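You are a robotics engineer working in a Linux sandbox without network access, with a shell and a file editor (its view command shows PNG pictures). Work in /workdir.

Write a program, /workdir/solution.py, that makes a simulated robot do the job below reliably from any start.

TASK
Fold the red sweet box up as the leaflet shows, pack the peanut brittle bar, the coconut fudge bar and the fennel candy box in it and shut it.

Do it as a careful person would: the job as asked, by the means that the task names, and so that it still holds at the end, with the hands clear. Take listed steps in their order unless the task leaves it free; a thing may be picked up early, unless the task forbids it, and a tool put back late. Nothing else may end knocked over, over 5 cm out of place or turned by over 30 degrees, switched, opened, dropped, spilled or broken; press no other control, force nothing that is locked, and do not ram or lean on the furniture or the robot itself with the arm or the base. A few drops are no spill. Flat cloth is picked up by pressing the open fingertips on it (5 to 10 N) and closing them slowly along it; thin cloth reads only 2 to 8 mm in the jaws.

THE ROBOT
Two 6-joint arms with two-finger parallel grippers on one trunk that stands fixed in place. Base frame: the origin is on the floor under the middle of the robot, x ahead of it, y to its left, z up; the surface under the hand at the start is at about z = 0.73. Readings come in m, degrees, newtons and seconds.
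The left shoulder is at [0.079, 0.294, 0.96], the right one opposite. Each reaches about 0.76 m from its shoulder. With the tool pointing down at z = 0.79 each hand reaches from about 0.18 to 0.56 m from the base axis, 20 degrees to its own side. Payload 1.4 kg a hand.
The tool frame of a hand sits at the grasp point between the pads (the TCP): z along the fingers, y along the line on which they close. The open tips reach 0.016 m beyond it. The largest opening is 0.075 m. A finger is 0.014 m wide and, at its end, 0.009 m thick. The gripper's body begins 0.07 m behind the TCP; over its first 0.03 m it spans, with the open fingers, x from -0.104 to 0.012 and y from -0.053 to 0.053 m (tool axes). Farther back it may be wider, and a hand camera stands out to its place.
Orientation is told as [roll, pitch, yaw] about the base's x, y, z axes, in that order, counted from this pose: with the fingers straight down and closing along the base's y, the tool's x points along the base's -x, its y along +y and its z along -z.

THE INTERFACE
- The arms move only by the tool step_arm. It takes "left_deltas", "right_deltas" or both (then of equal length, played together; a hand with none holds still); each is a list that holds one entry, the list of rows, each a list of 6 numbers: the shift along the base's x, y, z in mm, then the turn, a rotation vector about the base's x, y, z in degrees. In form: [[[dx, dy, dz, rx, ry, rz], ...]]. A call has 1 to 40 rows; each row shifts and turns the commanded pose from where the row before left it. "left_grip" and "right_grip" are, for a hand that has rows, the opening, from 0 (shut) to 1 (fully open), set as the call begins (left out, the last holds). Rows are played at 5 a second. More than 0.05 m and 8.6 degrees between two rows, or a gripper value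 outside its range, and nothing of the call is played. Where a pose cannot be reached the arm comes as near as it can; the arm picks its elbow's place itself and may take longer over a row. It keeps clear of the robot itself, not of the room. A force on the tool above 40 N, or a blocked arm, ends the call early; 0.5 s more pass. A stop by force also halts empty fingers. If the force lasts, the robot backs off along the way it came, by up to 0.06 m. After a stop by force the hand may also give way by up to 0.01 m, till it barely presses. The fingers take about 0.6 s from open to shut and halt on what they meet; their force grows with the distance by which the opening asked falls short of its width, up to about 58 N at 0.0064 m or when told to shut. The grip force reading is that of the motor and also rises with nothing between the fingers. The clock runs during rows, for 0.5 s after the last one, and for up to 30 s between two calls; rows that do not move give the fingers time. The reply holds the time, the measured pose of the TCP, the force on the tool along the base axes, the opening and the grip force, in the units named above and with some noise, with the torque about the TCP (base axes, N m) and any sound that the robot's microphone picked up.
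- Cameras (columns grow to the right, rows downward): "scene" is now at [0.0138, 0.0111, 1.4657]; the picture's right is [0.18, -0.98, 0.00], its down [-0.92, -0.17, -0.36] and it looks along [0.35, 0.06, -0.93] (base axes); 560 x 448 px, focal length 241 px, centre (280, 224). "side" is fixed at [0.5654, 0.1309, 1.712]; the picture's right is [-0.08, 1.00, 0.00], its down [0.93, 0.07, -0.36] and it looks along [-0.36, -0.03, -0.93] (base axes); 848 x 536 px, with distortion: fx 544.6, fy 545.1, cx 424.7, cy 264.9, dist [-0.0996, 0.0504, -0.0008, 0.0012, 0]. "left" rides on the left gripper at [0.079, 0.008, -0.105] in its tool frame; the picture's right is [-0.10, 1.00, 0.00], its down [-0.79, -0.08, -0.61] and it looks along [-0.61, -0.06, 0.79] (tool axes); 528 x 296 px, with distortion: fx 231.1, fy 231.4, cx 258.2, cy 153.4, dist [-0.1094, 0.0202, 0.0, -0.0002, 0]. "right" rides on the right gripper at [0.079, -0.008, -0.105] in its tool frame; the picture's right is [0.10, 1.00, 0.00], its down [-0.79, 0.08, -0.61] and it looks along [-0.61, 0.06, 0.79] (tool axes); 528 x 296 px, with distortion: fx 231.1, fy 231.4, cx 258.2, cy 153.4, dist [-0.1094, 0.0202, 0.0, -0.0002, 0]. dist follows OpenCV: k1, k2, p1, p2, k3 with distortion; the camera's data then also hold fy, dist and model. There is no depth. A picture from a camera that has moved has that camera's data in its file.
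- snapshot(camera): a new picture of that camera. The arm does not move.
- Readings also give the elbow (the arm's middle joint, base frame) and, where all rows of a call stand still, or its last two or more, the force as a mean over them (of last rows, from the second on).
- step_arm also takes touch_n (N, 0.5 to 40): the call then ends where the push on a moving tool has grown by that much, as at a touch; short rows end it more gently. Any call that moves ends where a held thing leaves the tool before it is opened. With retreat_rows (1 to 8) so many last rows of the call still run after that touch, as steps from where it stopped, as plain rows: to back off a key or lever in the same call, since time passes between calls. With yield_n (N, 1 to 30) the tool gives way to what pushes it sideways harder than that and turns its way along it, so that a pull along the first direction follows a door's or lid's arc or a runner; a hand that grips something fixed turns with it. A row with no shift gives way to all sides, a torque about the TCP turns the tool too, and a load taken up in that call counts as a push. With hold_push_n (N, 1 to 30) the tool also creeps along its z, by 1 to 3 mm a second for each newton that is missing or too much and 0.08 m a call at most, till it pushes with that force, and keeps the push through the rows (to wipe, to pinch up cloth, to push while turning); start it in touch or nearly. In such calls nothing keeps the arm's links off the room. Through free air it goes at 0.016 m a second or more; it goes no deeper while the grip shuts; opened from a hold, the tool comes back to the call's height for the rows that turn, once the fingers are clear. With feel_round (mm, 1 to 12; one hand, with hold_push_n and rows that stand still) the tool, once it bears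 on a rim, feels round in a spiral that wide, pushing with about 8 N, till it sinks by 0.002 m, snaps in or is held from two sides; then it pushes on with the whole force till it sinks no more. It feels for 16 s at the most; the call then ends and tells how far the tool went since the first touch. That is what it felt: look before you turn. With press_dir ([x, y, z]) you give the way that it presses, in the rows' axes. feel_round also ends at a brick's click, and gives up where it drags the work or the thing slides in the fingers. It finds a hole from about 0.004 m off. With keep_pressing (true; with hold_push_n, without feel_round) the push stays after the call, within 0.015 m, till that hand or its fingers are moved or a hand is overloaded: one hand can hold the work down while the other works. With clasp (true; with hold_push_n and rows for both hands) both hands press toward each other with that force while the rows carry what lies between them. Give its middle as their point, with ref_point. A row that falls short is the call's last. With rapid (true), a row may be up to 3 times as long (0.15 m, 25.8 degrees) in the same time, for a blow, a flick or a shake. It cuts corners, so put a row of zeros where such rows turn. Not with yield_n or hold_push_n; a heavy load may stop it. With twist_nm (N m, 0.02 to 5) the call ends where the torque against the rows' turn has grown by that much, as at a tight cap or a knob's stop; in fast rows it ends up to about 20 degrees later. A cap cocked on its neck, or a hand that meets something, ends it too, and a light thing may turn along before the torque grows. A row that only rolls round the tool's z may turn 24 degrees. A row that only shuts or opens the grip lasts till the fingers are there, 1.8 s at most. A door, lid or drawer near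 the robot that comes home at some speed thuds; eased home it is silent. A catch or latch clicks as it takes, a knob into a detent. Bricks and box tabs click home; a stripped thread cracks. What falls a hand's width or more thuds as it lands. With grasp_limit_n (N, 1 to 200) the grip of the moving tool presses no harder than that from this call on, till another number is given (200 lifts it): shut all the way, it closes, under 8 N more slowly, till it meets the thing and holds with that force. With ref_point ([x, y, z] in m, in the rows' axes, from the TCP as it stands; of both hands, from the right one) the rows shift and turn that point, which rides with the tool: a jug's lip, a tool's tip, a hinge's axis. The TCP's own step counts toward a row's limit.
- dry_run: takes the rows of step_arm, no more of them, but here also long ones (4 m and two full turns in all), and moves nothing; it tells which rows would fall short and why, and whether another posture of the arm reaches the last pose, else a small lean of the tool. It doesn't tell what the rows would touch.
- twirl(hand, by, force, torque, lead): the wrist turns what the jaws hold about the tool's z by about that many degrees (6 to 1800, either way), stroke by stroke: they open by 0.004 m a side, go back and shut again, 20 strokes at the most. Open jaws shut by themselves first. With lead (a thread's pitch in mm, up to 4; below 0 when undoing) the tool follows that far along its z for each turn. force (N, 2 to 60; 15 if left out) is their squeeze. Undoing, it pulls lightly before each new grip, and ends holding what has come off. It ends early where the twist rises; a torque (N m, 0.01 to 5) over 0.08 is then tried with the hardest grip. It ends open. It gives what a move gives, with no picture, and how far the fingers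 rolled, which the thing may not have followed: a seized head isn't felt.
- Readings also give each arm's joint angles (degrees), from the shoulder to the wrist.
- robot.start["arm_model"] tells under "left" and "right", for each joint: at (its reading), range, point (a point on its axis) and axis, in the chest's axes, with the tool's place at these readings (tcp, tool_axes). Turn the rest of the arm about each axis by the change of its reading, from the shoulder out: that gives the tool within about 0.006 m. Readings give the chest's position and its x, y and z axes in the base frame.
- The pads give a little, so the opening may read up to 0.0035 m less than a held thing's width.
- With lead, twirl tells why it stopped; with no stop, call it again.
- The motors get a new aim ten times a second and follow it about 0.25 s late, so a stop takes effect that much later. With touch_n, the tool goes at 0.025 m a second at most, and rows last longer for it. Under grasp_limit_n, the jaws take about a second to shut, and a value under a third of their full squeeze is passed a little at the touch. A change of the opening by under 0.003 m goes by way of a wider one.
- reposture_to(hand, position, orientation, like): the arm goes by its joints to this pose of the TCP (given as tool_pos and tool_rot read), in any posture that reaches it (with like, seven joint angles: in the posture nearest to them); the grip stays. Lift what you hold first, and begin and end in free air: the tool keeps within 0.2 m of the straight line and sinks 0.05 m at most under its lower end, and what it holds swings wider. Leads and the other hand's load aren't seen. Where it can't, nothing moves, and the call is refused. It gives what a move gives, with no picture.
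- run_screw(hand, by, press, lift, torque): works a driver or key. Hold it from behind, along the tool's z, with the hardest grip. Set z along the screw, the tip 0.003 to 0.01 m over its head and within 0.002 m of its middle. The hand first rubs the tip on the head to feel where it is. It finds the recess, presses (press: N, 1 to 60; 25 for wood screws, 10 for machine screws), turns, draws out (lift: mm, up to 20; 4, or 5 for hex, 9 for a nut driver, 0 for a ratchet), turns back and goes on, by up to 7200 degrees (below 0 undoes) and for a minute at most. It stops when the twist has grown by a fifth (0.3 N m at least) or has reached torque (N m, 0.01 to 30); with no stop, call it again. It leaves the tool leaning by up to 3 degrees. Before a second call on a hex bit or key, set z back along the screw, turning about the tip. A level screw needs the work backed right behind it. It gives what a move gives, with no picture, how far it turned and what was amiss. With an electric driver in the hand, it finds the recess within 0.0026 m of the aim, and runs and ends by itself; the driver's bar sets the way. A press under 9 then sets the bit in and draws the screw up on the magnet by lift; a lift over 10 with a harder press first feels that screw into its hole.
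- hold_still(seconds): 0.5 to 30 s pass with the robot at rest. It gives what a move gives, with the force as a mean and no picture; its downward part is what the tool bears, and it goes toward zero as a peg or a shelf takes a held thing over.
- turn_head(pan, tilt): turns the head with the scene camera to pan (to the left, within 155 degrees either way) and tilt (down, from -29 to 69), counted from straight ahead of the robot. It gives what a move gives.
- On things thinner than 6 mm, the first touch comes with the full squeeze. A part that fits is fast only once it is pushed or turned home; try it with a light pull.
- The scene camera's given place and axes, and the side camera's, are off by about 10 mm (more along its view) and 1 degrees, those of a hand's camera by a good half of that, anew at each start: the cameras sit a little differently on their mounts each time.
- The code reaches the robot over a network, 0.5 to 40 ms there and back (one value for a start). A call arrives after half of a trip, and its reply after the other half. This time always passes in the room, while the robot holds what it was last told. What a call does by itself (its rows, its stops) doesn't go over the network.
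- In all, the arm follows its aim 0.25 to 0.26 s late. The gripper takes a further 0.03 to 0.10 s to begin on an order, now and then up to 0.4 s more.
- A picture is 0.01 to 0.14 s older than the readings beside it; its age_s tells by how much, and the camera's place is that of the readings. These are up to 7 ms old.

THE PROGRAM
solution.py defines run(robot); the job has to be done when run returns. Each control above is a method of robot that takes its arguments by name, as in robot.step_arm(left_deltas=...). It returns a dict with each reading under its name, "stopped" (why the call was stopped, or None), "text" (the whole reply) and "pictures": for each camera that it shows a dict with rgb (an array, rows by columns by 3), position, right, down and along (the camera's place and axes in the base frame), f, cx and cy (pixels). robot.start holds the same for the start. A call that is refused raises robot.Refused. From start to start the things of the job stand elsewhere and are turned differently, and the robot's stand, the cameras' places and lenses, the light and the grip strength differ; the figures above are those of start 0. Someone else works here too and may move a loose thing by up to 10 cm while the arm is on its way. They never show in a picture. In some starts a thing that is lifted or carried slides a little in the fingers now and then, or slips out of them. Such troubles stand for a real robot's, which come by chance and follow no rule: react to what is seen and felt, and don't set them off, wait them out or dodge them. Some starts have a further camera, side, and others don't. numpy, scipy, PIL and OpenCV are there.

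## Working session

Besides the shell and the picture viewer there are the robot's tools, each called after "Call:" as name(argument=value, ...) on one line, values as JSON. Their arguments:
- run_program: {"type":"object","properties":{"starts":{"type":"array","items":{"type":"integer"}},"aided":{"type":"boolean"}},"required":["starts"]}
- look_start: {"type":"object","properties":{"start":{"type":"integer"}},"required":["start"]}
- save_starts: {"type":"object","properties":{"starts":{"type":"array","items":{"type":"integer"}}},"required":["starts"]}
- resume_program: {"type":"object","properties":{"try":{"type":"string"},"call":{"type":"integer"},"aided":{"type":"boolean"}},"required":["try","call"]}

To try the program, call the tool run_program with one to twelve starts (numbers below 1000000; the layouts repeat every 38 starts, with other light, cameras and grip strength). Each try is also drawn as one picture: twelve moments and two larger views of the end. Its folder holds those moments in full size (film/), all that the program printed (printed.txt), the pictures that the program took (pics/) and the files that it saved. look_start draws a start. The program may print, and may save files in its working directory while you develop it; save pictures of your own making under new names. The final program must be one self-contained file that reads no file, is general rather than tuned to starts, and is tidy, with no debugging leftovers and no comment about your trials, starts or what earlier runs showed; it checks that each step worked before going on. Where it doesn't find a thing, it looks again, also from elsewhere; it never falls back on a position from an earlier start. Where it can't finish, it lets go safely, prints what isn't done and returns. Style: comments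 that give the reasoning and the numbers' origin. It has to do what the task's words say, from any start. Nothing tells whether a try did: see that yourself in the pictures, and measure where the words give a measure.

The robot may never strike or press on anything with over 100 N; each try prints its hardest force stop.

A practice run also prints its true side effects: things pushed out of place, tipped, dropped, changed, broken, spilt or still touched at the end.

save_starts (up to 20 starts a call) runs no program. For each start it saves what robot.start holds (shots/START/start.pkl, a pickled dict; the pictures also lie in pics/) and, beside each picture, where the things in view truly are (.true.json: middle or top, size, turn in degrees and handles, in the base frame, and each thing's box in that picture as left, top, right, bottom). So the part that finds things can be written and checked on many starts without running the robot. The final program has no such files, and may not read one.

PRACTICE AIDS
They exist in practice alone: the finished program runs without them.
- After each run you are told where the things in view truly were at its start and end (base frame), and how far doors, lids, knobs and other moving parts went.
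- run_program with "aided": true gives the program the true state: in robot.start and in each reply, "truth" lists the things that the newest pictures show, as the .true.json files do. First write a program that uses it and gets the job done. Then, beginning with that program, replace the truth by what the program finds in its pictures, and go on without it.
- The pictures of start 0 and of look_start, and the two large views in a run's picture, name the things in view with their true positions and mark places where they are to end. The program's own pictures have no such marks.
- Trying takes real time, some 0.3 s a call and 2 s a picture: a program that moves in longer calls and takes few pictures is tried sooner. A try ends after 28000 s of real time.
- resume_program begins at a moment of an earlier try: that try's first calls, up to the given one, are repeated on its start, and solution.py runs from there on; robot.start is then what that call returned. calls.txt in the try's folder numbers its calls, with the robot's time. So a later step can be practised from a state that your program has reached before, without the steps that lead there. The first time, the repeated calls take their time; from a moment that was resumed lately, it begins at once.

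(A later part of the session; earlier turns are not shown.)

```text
truly, parts that move: red sweet box back wall turns from 90 (shut) to 0 (open) degrees: -0 at the start, -0 to 147.9 on the way, 91.2 at the end; red sweet box front wall turns from 90 (shut) to 0 (open) degrees: 0 at the start, -0.1 to 150.4 on the way, 89.1 at the end; red sweet box right outer wall turns from 90 (shut) to 0 (open) degrees: -0 at the start, -0.2 to 90.4 on the way, 89.6 at the end; red sweet box right back ear turns from 90 (shut) to 0 (open) degrees: 0 at the start, -24.1 to 157.3 on the way, 89.5 at the end; red sweet box left outer wall turns from 90 (shut) to 0 (open) degrees: -0 at the start, -0.1 to 90.4 on the way, 89.6 at the end; red sweet box right front ear turns from 90 (shut) to 0 (open) degrees: -0 at the start, -35.9 to 151.1 on the way, 89.5 at the end; red sweet box left back ear turns from 90 (shut) to 0 (open) degrees: 0 at the start, -13.2 to 159.5 on the way, 89.5 at the end; red sweet box right wall top turns from 90 (shut) to 0 (open) degrees: 0 at the start, -0.8 to 99.1 on the way, 81.7 at the end
survey():1 front():8 back():5 ear(1,back):1 ear(1,front):1 ear(-1,back):1 ear(-1,front):1 side(-1):4 side(1):5 pack(peanutbri:1 pack(coconutfu:1 pack(fennelcan:1 wing(1):1 wing(-1):1 flap():1 shut_lid():1 troubles 4
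calls 1003 clock 1935 real 3695 cpu 402

start 10: the program ran to its end; ended at 1545 s after 826 calls; force stops 0; side effects: none; picture: runs/095_start10/film.png
truly, at the start (base frame, m): red sweet box middle [0.431, -0.156, 0.731], turned -144.0 degrees; peanut brittle bar middle [0.542, 0.28, 0.738], turned 39.0 degrees; red sweet box inside top [0.433, -0.16, 0.733], turned -144.0 degrees; coconut fudge bar middle [0.462, 0.151, 0.738], turned 154.0 degrees; fennel candy box middle [0.372, 0.057, 0.739], turned -1.0 degrees; red sweet box front wall middle [0.378, -0.082, 0.731], turned to 0.0 degrees (shut 90.0, open 0.0); red sweet box right front ear middle [0.284, -0.151, 0.731], turned to -0.0 degrees (shut 90.0, open 0.0); red sweet box right outer wall middle [0.329, -0.23, 0.731], turned to -0.0 degrees (shut 90.0, open 0.0); red sweet box right wall top middle [0.3, -0.251, 0.731], turned to -0.0 degrees (shut 90.0, open 0.0); red sweet box back wall middle [0.485, -0.231, 0.731], turned to -0.0 degrees (shut 90.0, open 0.0); red sweet box right back ear middle [0.389, -0.297, 0.731], turned to 0.0 degrees (shut 90.0, open 0.0); red sweet box right inner wall middle [0.271, -0.272, 0.731], turned to 0.0 degrees (shut 90.0, open 0.0); red sweet box left front ear middle [0.472, -0.015, 0.731], turned to -0.0 degrees (shut 90.0, open 0.0); red sweet box left outer wall middle [0.533, -0.083, 0.731], turned to -0.0 degrees (shut 90.0, open 0.0); red sweet box left back ear middle [0.578, -0.161, 0.731], turned to 0.0 degrees (shut 90.0, open 0.0); red sweet box left wall top middle [0.562, -0.062, 0.731], turned to 0.0 degrees (shut 90.0, open 0.0)
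truly, at the end (base frame, m): red sweet box middle [0.347, -0.015, 0.731], turned -89.0 degrees; peanut brittle bar middle [0.34, -0.016, 0.741], turned -89.0 degrees; red sweet box inside top [0.351, -0.015, 0.733], turned -89.0 degrees; coconut fudge bar middle [0.341, -0.015, 0.757], turned 92.0 degrees; fennel candy box middle [0.342, -0.015, 0.775], turned -89.0 degrees; red sweet box lid middle [0.348, -0.015, 0.794], turned to 91.6 degrees (shut 90.0, open 0.0); red sweet box right wall top middle [0.349, -0.106, 0.797], turned to 81.2 degrees (shut 90.0, open 0.0); red sweet box left wall top middle [0.345, 0.075, 0.797], turned to 81.9 degrees (shut 90.0, open 0.0); red sweet box front wall middle [0.287, -0.017, 0.764], turned to 89.3 degrees (shut 90.0, open 0.0); red sweet box tuck flap middle [0.291, -0.017, 0.763], turned to 87.9 degrees (shut 90.0, open 0.0); red sweet box right lid wing middle [0.35, -0.093, 0.77], turned to 100.1 degrees (shut 90.0, open 0.0); red sweet box right inner wall middle [0.349, -0.102, 0.766], turned to 98.1 degrees (shut 90.0, open 0.0); red sweet box right front ear middle [0.316, -0.106, 0.763], turned to 89.5 degrees (shut 90.0, open 0.0); red sweet box left lid wing middle [0.346, 0.062, 0.77], turned to 100.8 degrees (shut 90.0, open 0.0); red sweet box right outer wall middle [0.349, -0.109, 0.764], turned to 89.6 degrees (shut 90.0, open 0.0); red sweet box back wall middle [0.405, -0.014, 0.764], turned to 90.7 degrees (shut 90.0, open 0.0)
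truly, parts that move: red sweet box front wall turns from 90 (shut) to 0 (open) degrees: 0 at the start, 0 to 152.8 on the way, 89.3 at the end; red sweet box right front ear turns from 90 (shut) to 0 (open) degrees: -0 at the start, -45.7 to 153 on the way, 89.5 at the end; red sweet box right outer wall turns from 90 (shut) to 0 (open) degrees: -0 at the start, -0.2 to 90.4 on the way, 89.6 at the end; red sweet box right wall top turns from 90 (shut) to 0 (open) degrees: -0 at the start, -2.6 to 97.1 on the way, 81.2 at the end; red sweet box back wall turns from 90 (shut) to 0 (open) degrees: -0 at the start, -0.1 to 148.3 on the way, 90.7 at the end; red sweet box right back ear turns from 90 (shut) to 0 (open) degrees: 0 at the start, -26.1 to 156.9 on the way, 89.5 at the end; red sweet box right inner wall turns from 90 (shut) to 0 (open) degrees: 0 at the start, 0 to 111.2 on the way, 98.1 at the end; red sweet box left front ear turns from 90 (shut) to 0 (open) degrees: -0 at the start, -45.7 to 149.6 on the way, 89.5 at the end
survey():1 front():4 back():3 ear(1,back):1 ear(1,front):1 ear(-1,back):1 ear(-1,front):1 side(-1):4 side(1):3 pack(peanutbri:1 pack(coconutfu:1 pack(fennelcan:1 wing(1):1 wing(-1):1 flap():1 shut_lid():2 troubles 0
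calls 826 clock 1545 real 3026 cpu 249

start 11: the program ran to its end; ended at 1570 s after 842 calls; force stops 0; side effects: none; picture: runs/095_start11/film.png
truly, at the start (base frame, m): red sweet box middle [0.453, -0.064, 0.731], turned -142.0 degrees; peanut brittle bar middle [0.55, 0.183, 0.738], turned -80.0 degrees; red sweet box inside top [0.455, -0.067, 0.733], turned -142.0 degrees; coconut fudge bar middle [0.39, 0.297, 0.738], turned 84.0 degrees; fennel candy box middle [0.354, 0.189, 0.739], turned 141.0 degrees; red sweet box right front ear middle [0.306, -0.064, 0.731], turned to -0.0 degrees (shut 90.0, open 0.0); red sweet box right outer wall middle [0.353, -0.141, 0.731], turned to -0.0 degrees (shut 90.0, open 0.0); red sweet box right wall top middle [0.325, -0.163, 0.731], turned to 0.0 degrees (shut 90.0, open 0.0); red sweet box right inner wall middle [0.297, -0.185, 0.731], turned to 0.0 degrees (shut 90.0, open 0.0); red sweet box front wall middle [0.397, 0.008, 0.731], turned to 0.0 degrees (shut 90.0, open 0.0); red sweet box right back ear middle [0.417, -0.206, 0.731], turned to 0.0 degrees (shut 90.0, open 0.0); red sweet box left front ear middle [0.489, 0.079, 0.731], turned to -0.0 degrees (shut 90.0, open 0.0); red sweet box back wall middle [0.509, -0.136, 0.731], turned to -0.0 degrees (shut 90.0, open 0.0); red sweet box left outer wall middle [0.552, 0.014, 0.731], turned to -0.0 degrees (shut 90.0, open 0.0); red sweet box right lid wing middle [0.481, -0.272, 0.731], turned to 0.0 degrees (shut 90.0, open 0.0); red sweet box left wall top middle [0.58, 0.036, 0.731], turned to 0.0 degrees (shut 90.0, open 0.0)
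truly, at the end (base frame, m): red sweet box middle [0.413, -0.007, 0.731], turned -84.0 degrees; peanut brittle bar middle [0.404, -0.005, 0.741], turned -84.0 degrees; red sweet box inside top [0.417, -0.007, 0.733], turned -84.0 degrees; coconut fudge bar middle [0.404, 0.0, 0.757], turned -82.0 degrees; red sweet box right wall top middle [0.422, -0.097, 0.797], turned to 80.9 degrees (shut 90.0, open 0.0); red sweet box lid middle [0.414, -0.007, 0.794], turned to 92.0 degrees (shut 90.0, open 0.0); red sweet box right front ear middle [0.389, -0.1, 0.763], turned to 89.5 degrees (shut 90.0, open 0.0); red sweet box front wall middle [0.354, -0.013, 0.764], turned to 89.4 degrees (shut 90.0, open 0.0); red sweet box tuck flap middle [0.357, -0.013, 0.763], turned to 87.5 degrees (shut 90.0, open 0.0); red sweet box right lid wing middle [0.423, -0.084, 0.77], turned to 100.3 degrees (shut 90.0, open 0.0); red sweet box right inner wall middle [0.422, -0.093, 0.766], turned to 98.4 degrees (shut 90.0, open 0.0); red sweet box right outer wall middle [0.423, -0.1, 0.764], turned to 89.6 degrees (shut 90.0, open 0.0); red sweet box right back ear middle [0.455, -0.093, 0.763], turned to 89.5 degrees (shut 90.0, open 0.0); red sweet box left wall top middle [0.403, 0.083, 0.797], turned to 84.6 degrees (shut 90.0, open 0.0); red sweet box back wall middle [0.471, -0.001, 0.764], turned to 90.3 degrees (shut 90.0, open 0.0); red sweet box left lid wing middle [0.406, 0.07, 0.77], turned to 100.4 degrees (shut 90.0, open 0.0)
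truly, parts that move: red sweet box right front ear turns from 90 (shut) to 0 (open) degrees: -0 at the start, -45.7 to 150 on the way, 89.5 at the end; red sweet box right outer wall turns from 90 (shut) to 0 (open) degrees: -0 at the start, -0.2 to 90.4 on the way, 89.6 at the end; red sweet box right wall top turns from 90 (shut) to 0 (open) degrees: 0 at the start, -1.7 to 98.7 on the way, 80.9 at the end; red sweet box right inner wall turns from 90 (shut) to 0 (open) degrees: 0 at the start, -0.7 to 111.5 on the way, 98.4 at the end; red sweet box front wall turns from 90 (shut) to 0 (open) degrees: 0 at the start, 0 to 152.8 on the way, 89.4 at the end; red sweet box right back ear turns from 90 (shut) to 0 (open) degrees: 0 at the start, -26.2 to 157.9 on the way, 89.5 at the end; red sweet box left front ear turns from 90 (shut) to 0 (open) degrees: -0 at the start, -45.7 to 149.9 on the way, 89.5 at the end; red sweet box back wall turns from 90 (shut) to 0 (open) degrees: -0 at the start, -0.1 to 148.2 on the way, 90.3 at the end
survey():1 front():5 back():3 ear(1,back):1 ear(1,front):1 ear(-1,back):1 ear(-1,front):1 side(-1):4 side(1):3 pack(peanutbri:1 pack(coconutfu:1 pack(fennelcan:1 wing(1):1 wing(-1):1 flap():1 shut_lid():2 troubles 0
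calls 842 clock 1570 real 3029 cpu 233

start 22: the program ran to its end; ended at 1925 s after 990 calls; force stops 0; side effects: none; picture: runs/095_start22/film.png
truly, at the start (base frame, m): red sweet box middle [0.444, 0.16, 0.731], turned -60.0 degrees; peanut brittle bar middle [0.255, 0.281, 0.738], turned 128.0 degrees; red sweet box inside top [0.447, 0.162, 0.733], turned -60.0 degrees; coconut fudge bar middle [0.234, 0.476, 0.738], turned 177.0 degrees; fennel candy box middle [0.427, 0.433, 0.739], turned -23.0 degrees; red sweet box front wall middle [0.365, 0.114, 0.731], turned to 0.0 degrees (shut 90.0, open 0.0); red sweet box right front ear middle [0.425, 0.014, 0.731], turned to -0.0 degrees (shut 90.0, open 0.0); red sweet box left front ear middle [0.307, 0.215, 0.731], turned to -0.0 degrees (shut 90.0, open 0.0); red sweet box left inner wall middle [0.344, 0.33, 0.731], turned to 0.0 degrees (shut 90.0, open 0.0); red sweet box left wall top middle [0.362, 0.3, 0.731], turned to 0.0 degrees (shut 90.0, open 0.0); red sweet box left outer wall middle [0.38, 0.269, 0.731], turned to -0.0 degrees (shut 90.0, open 0.0); red sweet box right outer wall middle [0.507, 0.052, 0.731], turned to -0.0 degrees (shut 90.0, open 0.0); red sweet box right wall top middle [0.525, 0.021, 0.731], turned to 0.0 degrees (shut 90.0, open 0.0); red sweet box left back ear middle [0.463, 0.306, 0.731], turned to 0.0 degrees (shut 90.0, open 0.0); red sweet box right inner wall middle [0.543, -0.01, 0.731], turned to 0.0 degrees (shut 90.0, open 0.0); leaflet middle [0.475, 0.637, 0.863], turned -44.0 degrees
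truly, at the end (base frame, m): red sweet box middle [0.444, 0.16, 0.731], turned -67.0 degrees; peanut brittle bar middle [0.435, 0.157, 0.741], turned 113.0 degrees; coconut fudge bar middle [0.433, 0.158, 0.757], turned -66.0 degrees; fennel candy box middle [0.437, 0.156, 0.775], turned 114.0 degrees; red sweet box left wall top middle [0.408, 0.243, 0.797], turned to 82.5 degrees (shut 90.0, open 0.0); red sweet box lid middle [0.45, 0.163, 0.794], turned to 96.8 degrees (shut 90.0, open 0.0); red sweet box left lid wing middle [0.419, 0.234, 0.77], turned to 100.7 degrees (shut 90.0, open 0.0); red sweet box left inner wall middle [0.409, 0.24, 0.765], turned to 96.8 degrees (shut 90.0, open 0.0); red sweet box left front ear middle [0.378, 0.23, 0.763], turned to 89.5 degrees (shut 90.0, open 0.0); red sweet box left outer wall middle [0.407, 0.246, 0.764], turned to 89.6 degrees (shut 90.0, open 0.0); red sweet box tuck flap middle [0.395, 0.139, 0.763], turned to 82.2 degrees (shut 90.0, open 0.0); red sweet box front wall middle [0.389, 0.137, 0.764], turned to 89.2 degrees (shut 90.0, open 0.0); red sweet box left back ear middle [0.44, 0.257, 0.765], turned to 89.5 degrees (shut 90.0, open 0.0); red sweet box back wall middle [0.5, 0.185, 0.764], turned to 85.5 degrees (shut 90.0, open 0.0); red sweet box right wall top middle [0.48, 0.078, 0.797], turned to 83.5 degrees (shut 90.0, open 0.0); red sweet box right lid wing middle [0.481, 0.092, 0.77], turned to 100.1 degrees (shut 90.0, open 0.0)
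truly, parts that move: red sweet box front wall turns from 90 (shut) to 0 (open) degrees: 0 at the start, 0 to 154.6 on the way, 89.2 at the end; red sweet box right front ear turns from 90 (shut) to 0 (open) degrees: -0 at the start, -52.3 to 149.5 on the way, 89.5 at the end; red sweet box left front ear turns from 90 (shut) to 0 (open) degrees: -0 at the start, -52.3 to 151.8 on the way, 89.5 at the end; red sweet box left inner wall turns from 90 (shut) to 0 (open) degrees: 0 at the start, -2.9 to 109.9 on the way, 96.8 at the end; red sweet box left wall top turns from 90 (shut) to 0 (open) degrees: 0 at the start, -3.4 to 101.1 on the way, 82.5 at the end; red sweet box left outer wall turns from 90 (shut) to 0 (open) degrees: -0 at the start, -0.1 to 90.4 on the way, 89.6 at the end; red sweet box right outer wall turns from 90 (shut) to 0 (open) degrees: -0 at the start, -0.1 to 90.4 on the way, 89.6 at the end; red sweet box right wall top turns from 90 (shut) to 0 (open) degrees: 0 at the start, -1.6 to 99.1 on the way, 83.5 at the end
survey():1 front():5 back():3 ear(1,back):1 ear(1,front):1 ear(-1,back):2 ear(-1,front):1 side(-1):5 side(1):5 pack(peanutbri:1 pack(coconutfu:1 pack(fennelcan:1 wing(1):2 wing(-1):1 flap():1 shut_lid():2 troubles 1
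calls 990 clock 1925 real 3703 cpu 374

start 34: the program ran to its end; ended at 502 s after 296 calls; force stops 0; side effects: none; picture: runs/095_start34/film.png
truly, at the start (base frame, m): red sweet box middle [0.357, -0.248, 0.731], turned -130.0 degrees; peanut brittle bar middle [0.554, 0.152, 0.738], turned 41.0 degrees; red sweet box inside top [0.36, -0.25, 0.733], turned -130.0 degrees; coconut fudge bar middle [0.472, 0.006, 0.738], turned 157.0 degrees; fennel candy box middle [0.643, 0.044, 0.739], turned 167.0 degrees; red sweet box front wall middle [0.287, -0.19, 0.731], turned to 0.0 degrees (shut 90.0, open 0.0); red sweet box left front ear middle [0.362, -0.101, 0.731], turned to -0.0 degrees (shut 90.0, open 0.0); red sweet box left outer wall middle [0.438, -0.151, 0.731], turned to -0.0 degrees (shut 90.0, open 0.0); red sweet box left wall top middle [0.461, -0.123, 0.731], turned to 0.0 degrees (shut 90.0, open 0.0); red sweet box back wall middle [0.428, -0.306, 0.731], turned to -0.0 degrees (shut 90.0, open 0.0); red sweet box left back ear middle [0.501, -0.216, 0.731], turned to 0.0 degrees (shut 90.0, open 0.0); red sweet box right front ear middle [0.214, -0.28, 0.731], turned to -0.0 degrees (shut 90.0, open 0.0); red sweet box left inner wall middle [0.483, -0.096, 0.731], turned to 0.0 degrees (shut 90.0, open 0.0); red sweet box right outer wall middle [0.277, -0.345, 0.731], turned to -0.0 degrees (shut 90.0, open 0.0); red sweet box right wall top middle [0.254, -0.372, 0.731], turned to 0.0 degrees (shut 90.0, open 0.0); red sweet box right back ear middle [0.352, -0.395, 0.731], turned to 0.0 degrees (shut 90.0, open 0.0)
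truly, at the end (base frame, m): red sweet box middle [0.268, -0.17, 0.731], turned -89.0 degrees; peanut brittle bar middle [0.554, 0.152, 0.738], turned 41.0 degrees; red sweet box inside top [0.272, -0.17, 0.733], turned -89.0 degrees; coconut fudge bar middle [0.45, 0.081, 0.738], turned 150.0 degrees; fennel candy box middle [0.643, 0.044, 0.739], turned 167.0 degrees; red sweet box tuck flap middle [0.389, -0.167, 0.931], turned to 0.0 degrees (shut 90.0, open 0.0); red sweet box lid middle [0.364, -0.168, 0.848], turned to 0.0 degrees (shut 90.0, open 0.0); red sweet box right lid wing middle [0.366, -0.274, 0.849], turned to 1.3 degrees (shut 90.0, open 0.0); red sweet box left lid wing middle [0.361, -0.062, 0.849], turned to -0.4 degrees (shut 90.0, open 0.0); red sweet box back wall middle [0.337, -0.169, 0.763], turned to 72.6 degrees (shut 90.0, open 0.0); red sweet box right back ear middle [0.341, -0.285, 0.761], turned to -3.5 degrees (shut 90.0, open 0.0); red sweet box front wall middle [0.208, -0.172, 0.764], turned to 88.1 degrees (shut 90.0, open 0.0); red sweet box right front ear middle [0.203, -0.287, 0.762], turned to -16.3 degrees (shut 90.0, open 0.0); red sweet box right outer wall middle [0.271, -0.296, 0.732], turned to 0.1 degrees (shut 90.0, open 0.0); red sweet box left back ear middle [0.334, -0.052, 0.761], turned to -0.8 degrees (shut 90.0, open 0.0); red sweet box right wall top middle [0.272, -0.332, 0.732], turned to 0.1 degrees (shut 90.0, open 0.0)
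truly, parts that move: red sweet box front wall turns from 90 (shut) to 0 (open) degrees: 0 at the start, 0 to 150.3 on the way, 88.1 at the end; red sweet box left front ear turns from 90 (shut) to 0 (open) degrees: -0 at the start, -35.4 to -0 on the way, -16.4 at the end; red sweet box left outer wall turns from 90 (shut) to 0 (open) degrees: -0 at the start, -0 to 0.7 on the way, 0.1 at the end; red sweet box left wall top turns from 90 (shut) to 0 (open) degrees: 0 at the start, 0 to 0.1 on the way, 0.1 at the end; red sweet box back wall turns from 90 (shut) to 0 (open) degrees: -0 at the start, -0.1 to 143.8 on the way, 72.6 at the end; red sweet box left back ear turns from 90 (shut) to 0 (open) degrees: 0 at the start, -15.7 to 0.5 on the way, -0.8 at the end; red sweet box right front ear turns from 90 (shut) to 0 (open) degrees: -0 at the start, -35.4 to 0.1 on the way, -16.3 at the end; red sweet box left inner wall turns from 90 (shut) to 0 (open) degrees: 0 at the start, 0 to 0 on the way, -0 at the end
survey():1 front():6 troubles 4
EXC 296 Enough('tries fold_back()') if n[0]>D.tries.get(name.split('(')[0],3): raise Enough('tries '+name)
calls 296 clock 502 real 875 cpu 79
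```

```bash
cd /workdir; for s in 3 6 14 0 1 4 7 8 10 11 22 34; do echo "== $s"; grep -E "TROUBLE|NOTE|WRONG" runs/095_start$s/log.txt | grep -v -E "heard|left the tool" | sed -E "s/'counted:[0-9]+', //; s/ +/ /g; s/hand out of reach, approached as far as the arm can//; s/\(the readings are.*measured one//; s/'//g" | cut -c1-200; done
```

```text
== 3
365 656s NOTE {the left forearm leant on something, up to 6 N: }
365 656s TROUBLE Trouble(the peanut brittle bar slipped out) [fold_ear:2054, arrange:1617, make_way:1834, set_aside:1820, transfer:1790]
366 657s NOTE {the left forearm leant on something, up to 7 N: }
367 658s NOTE {the left forearm leant on something, up to 6 N: }
408 715s TROUBLE Trouble(the peanut brittle bar is not to be seen) [fold_ear:2054, arrange:1617, make_way:1834, set_aside:1799, spot:1439]
491 871s NOTE {the left forearm leant on something, up to 5 N: }
762 1513s LOOK 2v 258 0.75 0.000 cpu9.7 [420. -51.8 -5.1] err [-0.5 1. 0.4] {front ear: -8} WRONG
784 1562s LOOK 2v 292 0.78 0.001 cpu2.7 [420. -51.8 -5.1] err [-0.8 0.4 0.6] {front ear: -6, top: 23} WRONG
801 1598s NOTE {left : "row 1 (row 1: the arm would meet the robots body; short by 0.024 m and 1.0 degrees)"}
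802 1598s TROUBLE OutOfReach(the left hand fell short) [pack:1858, transfer:1772, go:563]
847 1651s TROUBLE OutOfReach(the right hand finds no clear way) [pack:1855, set_aside:1820, transfer:1766, travel:674]
889 1700s TROUBLE OutOfReach(the right hand finds no clear way) [pack:1855, set_aside:1820, transfer:1766, travel:674]
== 6
689 1330s NOTE {the left forearm leant on something, up to 7 N: }
709 1364s NOTE {the left forearm leant on something, up to 5 N: }
710 1365s NOTE {the left forearm leant on something, up to 10 N: }
711 1367s NOTE {the left forearm leant on something, up to 5 N: }
887 1653s LOOK 2v 393 0.78 0.003 cpu4.9 [390.2 -20. -14.1] err [-0.4 2.8 0.6] {lid: -12, flap: 9} WRONG
== 14
131 204s NOTE stopped in row 1 (right hand): the force on the tool passed its limit at 40 N }
131 204s TROUBLE Trouble(stopped in row 1 (right hand): the force on the tool passed its limit at 40 N ) [fold_front:2012, play:1927, move:591, go:570]
348 616s NOTE {the left forearm leant on something, up to 5 N: }
349 617s NOTE {the left forearm leant on something, up to 4 N: }
722 1404s NOTE stopped in row 11 (left hand): the arm was blocked (forearm on something outside); the commanded pose is now the measured one {the left forearm leant on something, up to 37 N: , stopped
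722 1404s TROUBLE Trouble(stopped in row 11 (left hand): the arm was blocked (forearm on something outside); the commanded pose is now the measured one) [pack:1849, spot:1431, look_at:1418, snap_from:
729 1414s NOTE {the left forearm leant on something, up to 15 N: }
730 1415s NOTE {the left forearm leant on something, up to 15 N: }
810 1538s LOOK 2v 339 0.68 0.000 cpu8.3 [388.8 1.7 0.9] err [-1.1 -0.1 0. ] {wing: -102} WRONG
913 1715s NOTE stopped (right hand): the force on the tool passed its limit at 40 N }
== 0
95 123s TROUBLE OutOfReach(the left hand finds no clear way) [fold_front:2008, lay_out:1715, shove:1690, make_way:1834, set_aside:1820, transfer:1766, travel:674]
114 137s TROUBLE OutOfReach(the left hand finds no clear way) [fold_front:2008, lay_out:1715, shove:1690, make_way:1834, set_aside:1820, transfer:1766, travel:674]
146 188s NOTE {the left forearm leant on something, up to 13 N: }
147 189s NOTE {the left forearm leant on something, up to 14 N: }
150 194s TROUBLE OutOfReach(the left arm did not arrive) [fold_front:2008, lay_out:1715, shove:1690, make_way:1834, set_aside:1820, transfer:1780, travel:670]
== 1
180 289s NOTE stopped in row 3 (right hand): the force on the tool passed its limit at 40 N }
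180 289s TROUBLE Trouble(stopped in row 3 (right hand): the force on the tool passed its limit at 40 N ) [fold_front:2012, play:1927, move:591, go:570]
327 551s NOTE {the left forearm leant on something, up to 13 N: }
328 552s NOTE {the left forearm leant on something, up to 13 N: }
331 558s TROUBLE OutOfReach(the left arm did not arrive) [fold_back:2030, arrange:1617, make_way:1834, set_aside:1820, transfer:1780, travel:670]
355 596s NOTE {the left forearm leant on something, up to 10 N: }
356 597s NOTE {the left forearm leant on something, up to 10 N: }
359 601s TROUBLE OutOfReach(the left arm did not arrive) [fold_back:2030, arrange:1617, make_way:1834, set_aside:1820, transfer:1780, travel:670]
379 631s NOTE {the left forearm leant on something, up to 9 N: }
380 632s NOTE {the left forearm leant on something, up to 9 N: }
383 636s TROUBLE OutOfReach(the left arm did not arrive) [fold_back:2030, arrange:1617, make_way:1834, set_aside:1820, transfer:1780, travel:670]
757 1576s TROUBLE Trouble(the box does not look as it should) [look:1353]
770 1626s LOOK 2v 313 0.66 0.005 cpu7.9 [396.2 22.9 8.4] err [-2.5 -0.9 0.4] {top: 4, wing: -12} WRONG
830 1835s TROUBLE Trouble(the box does not look as it should) [look:1353]
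843 1877s LOOK 2v 308 0.70 0.012 cpu6.7 [396.2 27.9 9.4] err [-2.9 1.5 0.1] {wing: -108} WRONG
881 1984s TROUBLE Trouble(the box does not look as it should) [fold_side:2225, straighten_back:2073, arrange:1624, look:1353]
891 2004s LOOK 1v 166 0.76 0.002 cpu1.9 [391.1 32.9 0.4] err [-1.4 -0.9 0. ] {wing: -113} WRONG
927 2119s TROUBLE Trouble(the box does not look as it should) [fold_side:2225, straighten_back:2073, arrange:1624, look:1353]
== 4
155 273s LOOK 2v 543 0.91 0.000 cpu5.3 [ 428.4 -186.3 -59. ] err [-0.7 -0.5 0.1] {front: -119, front ear: 18} WRONG
308 554s NOTE {left : row 1 (row 1: the arm would meet the other arm; short by 0.021 m and 4.0 degrees)}
308 554s TROUBLE Trouble(reposture_to was refused: it found no way there; nothing moved) [fold_ear:2054, arrange:1617, make_way:1834, set_aside:1798, let_go:1173, retreat:695, go:562, settle:581, call
547 1102s LOOK 1v 202 0.82 0.000 cpu1.9 [412.3 -37.3 -5. ] err [-0. -1.8 0.5] {front: 14} WRONG
710 1406s NOTE {the left forearm leant on something, up to 11 N: }
885 1753s LOOK 3v 402 0.66 0.001 cpu8.5 [389.3 -15.3 -7. ] err [0.8 0.3 0.3] {lid: 59, flap: 13} WRONG
== 7
219 366s NOTE stopped in row 9 (right hand): the arm was blocked; the commanded pose is now the measured one {stopped in row 9 (right hand): the arm was blocked; the commanded pose is now the measured
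219 366s TROUBLE Trouble(stopped in row 9 (right hand): the arm was blocked; the commanded pose is now the measured one) [fold_back:2028, play:1936, move:591, go:570]
247 454s LOOK 3v 485 0.73 0.001 cpu14.1 [ 358.1 -162.6 0.2] err [-0.9 -0.2 0.1] {front: 12, back: -10, base: -10} WRONG
261 495s LOOK 2v 297 0.91 0.009 cpu0.2 [ 352. -147.5 0.6] err [-0.9 1.6 -0.2] {left front ear: -18, left back ear: 6, left outer: 4} WRONG
279 526s LOOK 2v 305 0.93 0.001 cpu1.8 [ 351.1 -147.5 0.4] err [-0.2 -0.5 -0.2] {left front ear: -18, left back ear: 4, left outer: 4} WRONG
287 545s LOOK 1v 143 0.83 0.000 cpu2.7 [ 278.1 -104.4 -22.1] err [-0.1 0.5 -0.5] {left front ear: -18, left back ear: 6, left outer: 7, left inner: -5} WRONG
304 582s NOTE {right : "row 8 (row 8: the arm would meet the robots body; short by 0.005 m and 4.0 degrees)"}
305 583s TROUBLE OutOfReach(the right hand fell short) [fold_back:2035, overfold:1997, bend:1452, move:591, go:563]
317 609s LOOK 2v 345 0.95 0.002 cpu13.4 [ 266.1 -130.4 4.9] err [ 0.1 0.1 -0. ] {left front ear: -9} WRONG
317 609s TROUBLE OutOfReach(neither hand can carry the box) [fold_back:2030, arrange:1618, bring:1608]
322 629s TROUBLE OutOfReach(neither hand can carry the box) [fold_back:2030, arrange:1618, bring:1608]
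327 636s TROUBLE OutOfReach(neither hand can carry the box) [fold_back:2030, arrange:1618, bring:1608]
== 8
127 184s TROUBLE OutOfReach(the right hand finds no clear way) [fold_front:2008, lay_out:1715, shove:1693, travel:674]
143 190s TROUBLE OutOfReach(the right hand finds no clear way) [fold_front:2008, lay_out:1715, shove:1693, travel:674]
314 499s TROUBLE OutOfReach(the left arm did not arrive) [fold_back:2030, arrange:1617, make_way:1834, set_aside:1820, transfer:1780, travel:670]
338 542s TROUBLE OutOfReach(the left arm did not arrive) [fold_back:2030, arrange:1617, make_way:1834, set_aside:1820, transfer:1780, travel:670]
651 1284s LOOK 2v 319 0.80 0.002 cpu10.1 [ 351.3 -179.1 -6.9] err [ 0.7 0.9 -0.5] {front ear: -4, left front ear: -4, left inner: 10} WRONG
== 10
677 1277s NOTE {the left forearm leant on something, up to 18 N: }
806 1491s LOOK 2v 352 0.74 0.001 cpu6.8 [340.6 -20. 1.1] err [-1.8 1.6 0.4] {lid: -10, flap: 8} WRONG
== 11
380 694s NOTE {the left forearm leant on something, up to 8 N: }
381 694s NOTE {the left forearm leant on something, up to 15 N: }
382 695s NOTE {the left forearm leant on something, up to 12 N: }
383 697s NOTE {the left forearm leant on something, up to 5 N: }
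== 22
155 250s LOOK 1v 305 0.82 0.014 cpu1.0 [438.7 154.7 30.3] err [2.5 5.5 0.5] {front: -5} WRONG
389 726s NOTE {the left forearm leant on something, up to 10 N: }
390 727s NOTE {the left forearm leant on something, up to 10 N: }
390 727s TROUBLE OutOfReach(the left arm did not arrive) [fold_ear:2056, approach:703, travel:670]
391 728s NOTE {the left forearm leant on something, up to 6 N: }
392 728s NOTE {the left forearm leant on something, up to 5 N: }
393 730s NOTE {the left forearm leant on something, up to 5 N: }
394 731s NOTE {the left forearm leant on something, up to 4 N: }
417 769s NOTE {the left forearm leant on something, up to 9 N: }
750 1472s NOTE {the left forearm leant on something, up to 12 N: }
905 1742s LOOK 1v 146 0.78 0.004 cpu1.9 [427.7 158.7 21.9] err [1.8 2.3 1.2] {wing: 46} WRONG
927 1779s LOOK 2v 336 0.68 0.002 cpu7.0 [427.7 158.7 21.9] err [1.3 0.9 0.5] {wing: 47} WRONG
== 34
268 447s NOTE {right : "row 8 (row 8: the arm would meet the robots body; short by 0.004 m and 4.0 degrees)"}
269 448s TROUBLE OutOfReach(the right hand fell short) [fold_back:2035, overfold:1997, bend:1452, move:591, go:563]
281 471s TROUBLE OutOfReach(neither hand can carry the box) [fold_back:2030, arrange:1618, bring:1608]
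286 490s TROUBLE OutOfReach(neither hand can carry the box) [fold_back:2030, arrange:1618, bring:1608]
291 496s TROUBLE OutOfReach(neither hand can carry the box) [fold_back:2030, arrange:1618, bring:1608]
```

```bash
cd /workdir; ls; wc -l src/*.py
```

```text
__pycache__
a.txt
b.txt
build.py
built.py
core.py
dev.py
dp.py
e.py
e1_walls.py
ed.py
f0.txt
f16.txt
f28.txt
f3.txt
f31.txt
fake.py
feas.py
ff.sh
geo.py
lg.py
lib0.py
lk.py
model.py
mont.py
p93.py
pics
plan.py
runs
shots
solution.py
src
src_091
src_092
src_095
start0
survey.py
t1.py
t10.py
t11.py
t12.py
t13.py
t14.py
t15.py
t16.py
t17.py
t18.py
t19.py
t2.py
t20.py
t21.py
t22.py
t23.py
t24.py
t25.py
t26.py
t27.py
t28.py
t29.py
t3.py
t30.py
t31.py
t32.py
t33.py
t34.py
t35.py
t36.py
t37.py
t38.py
t39.py
t4.py
t40.py
t41.py
t42.py
t43.py
t44.py
t45.py
t46.py
t47.py
t48.py
t49.py
t5.py
t50.py
t51.py
t52.py
t6.py
t60.py
t61.py
t7.py
t8.py
t9.py
v
vis0.py
vw.py
   179 src/10_geometry.py
   100 src/20_blank.py
   163 src/30_arm.py
   304 src/40_hand.py
   380 src/50_sight.py
   306 src/60_job.py
   278 src/70_place.py
   140 src/75_sweets.py
   491 src/80_fold.py
    47 src/90_run.py
  2388 total
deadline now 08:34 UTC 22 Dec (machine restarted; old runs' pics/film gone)
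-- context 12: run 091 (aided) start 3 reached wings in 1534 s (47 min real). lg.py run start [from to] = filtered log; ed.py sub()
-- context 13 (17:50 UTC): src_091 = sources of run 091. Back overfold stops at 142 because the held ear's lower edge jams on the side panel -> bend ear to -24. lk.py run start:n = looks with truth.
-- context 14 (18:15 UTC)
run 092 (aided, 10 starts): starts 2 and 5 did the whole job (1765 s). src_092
```

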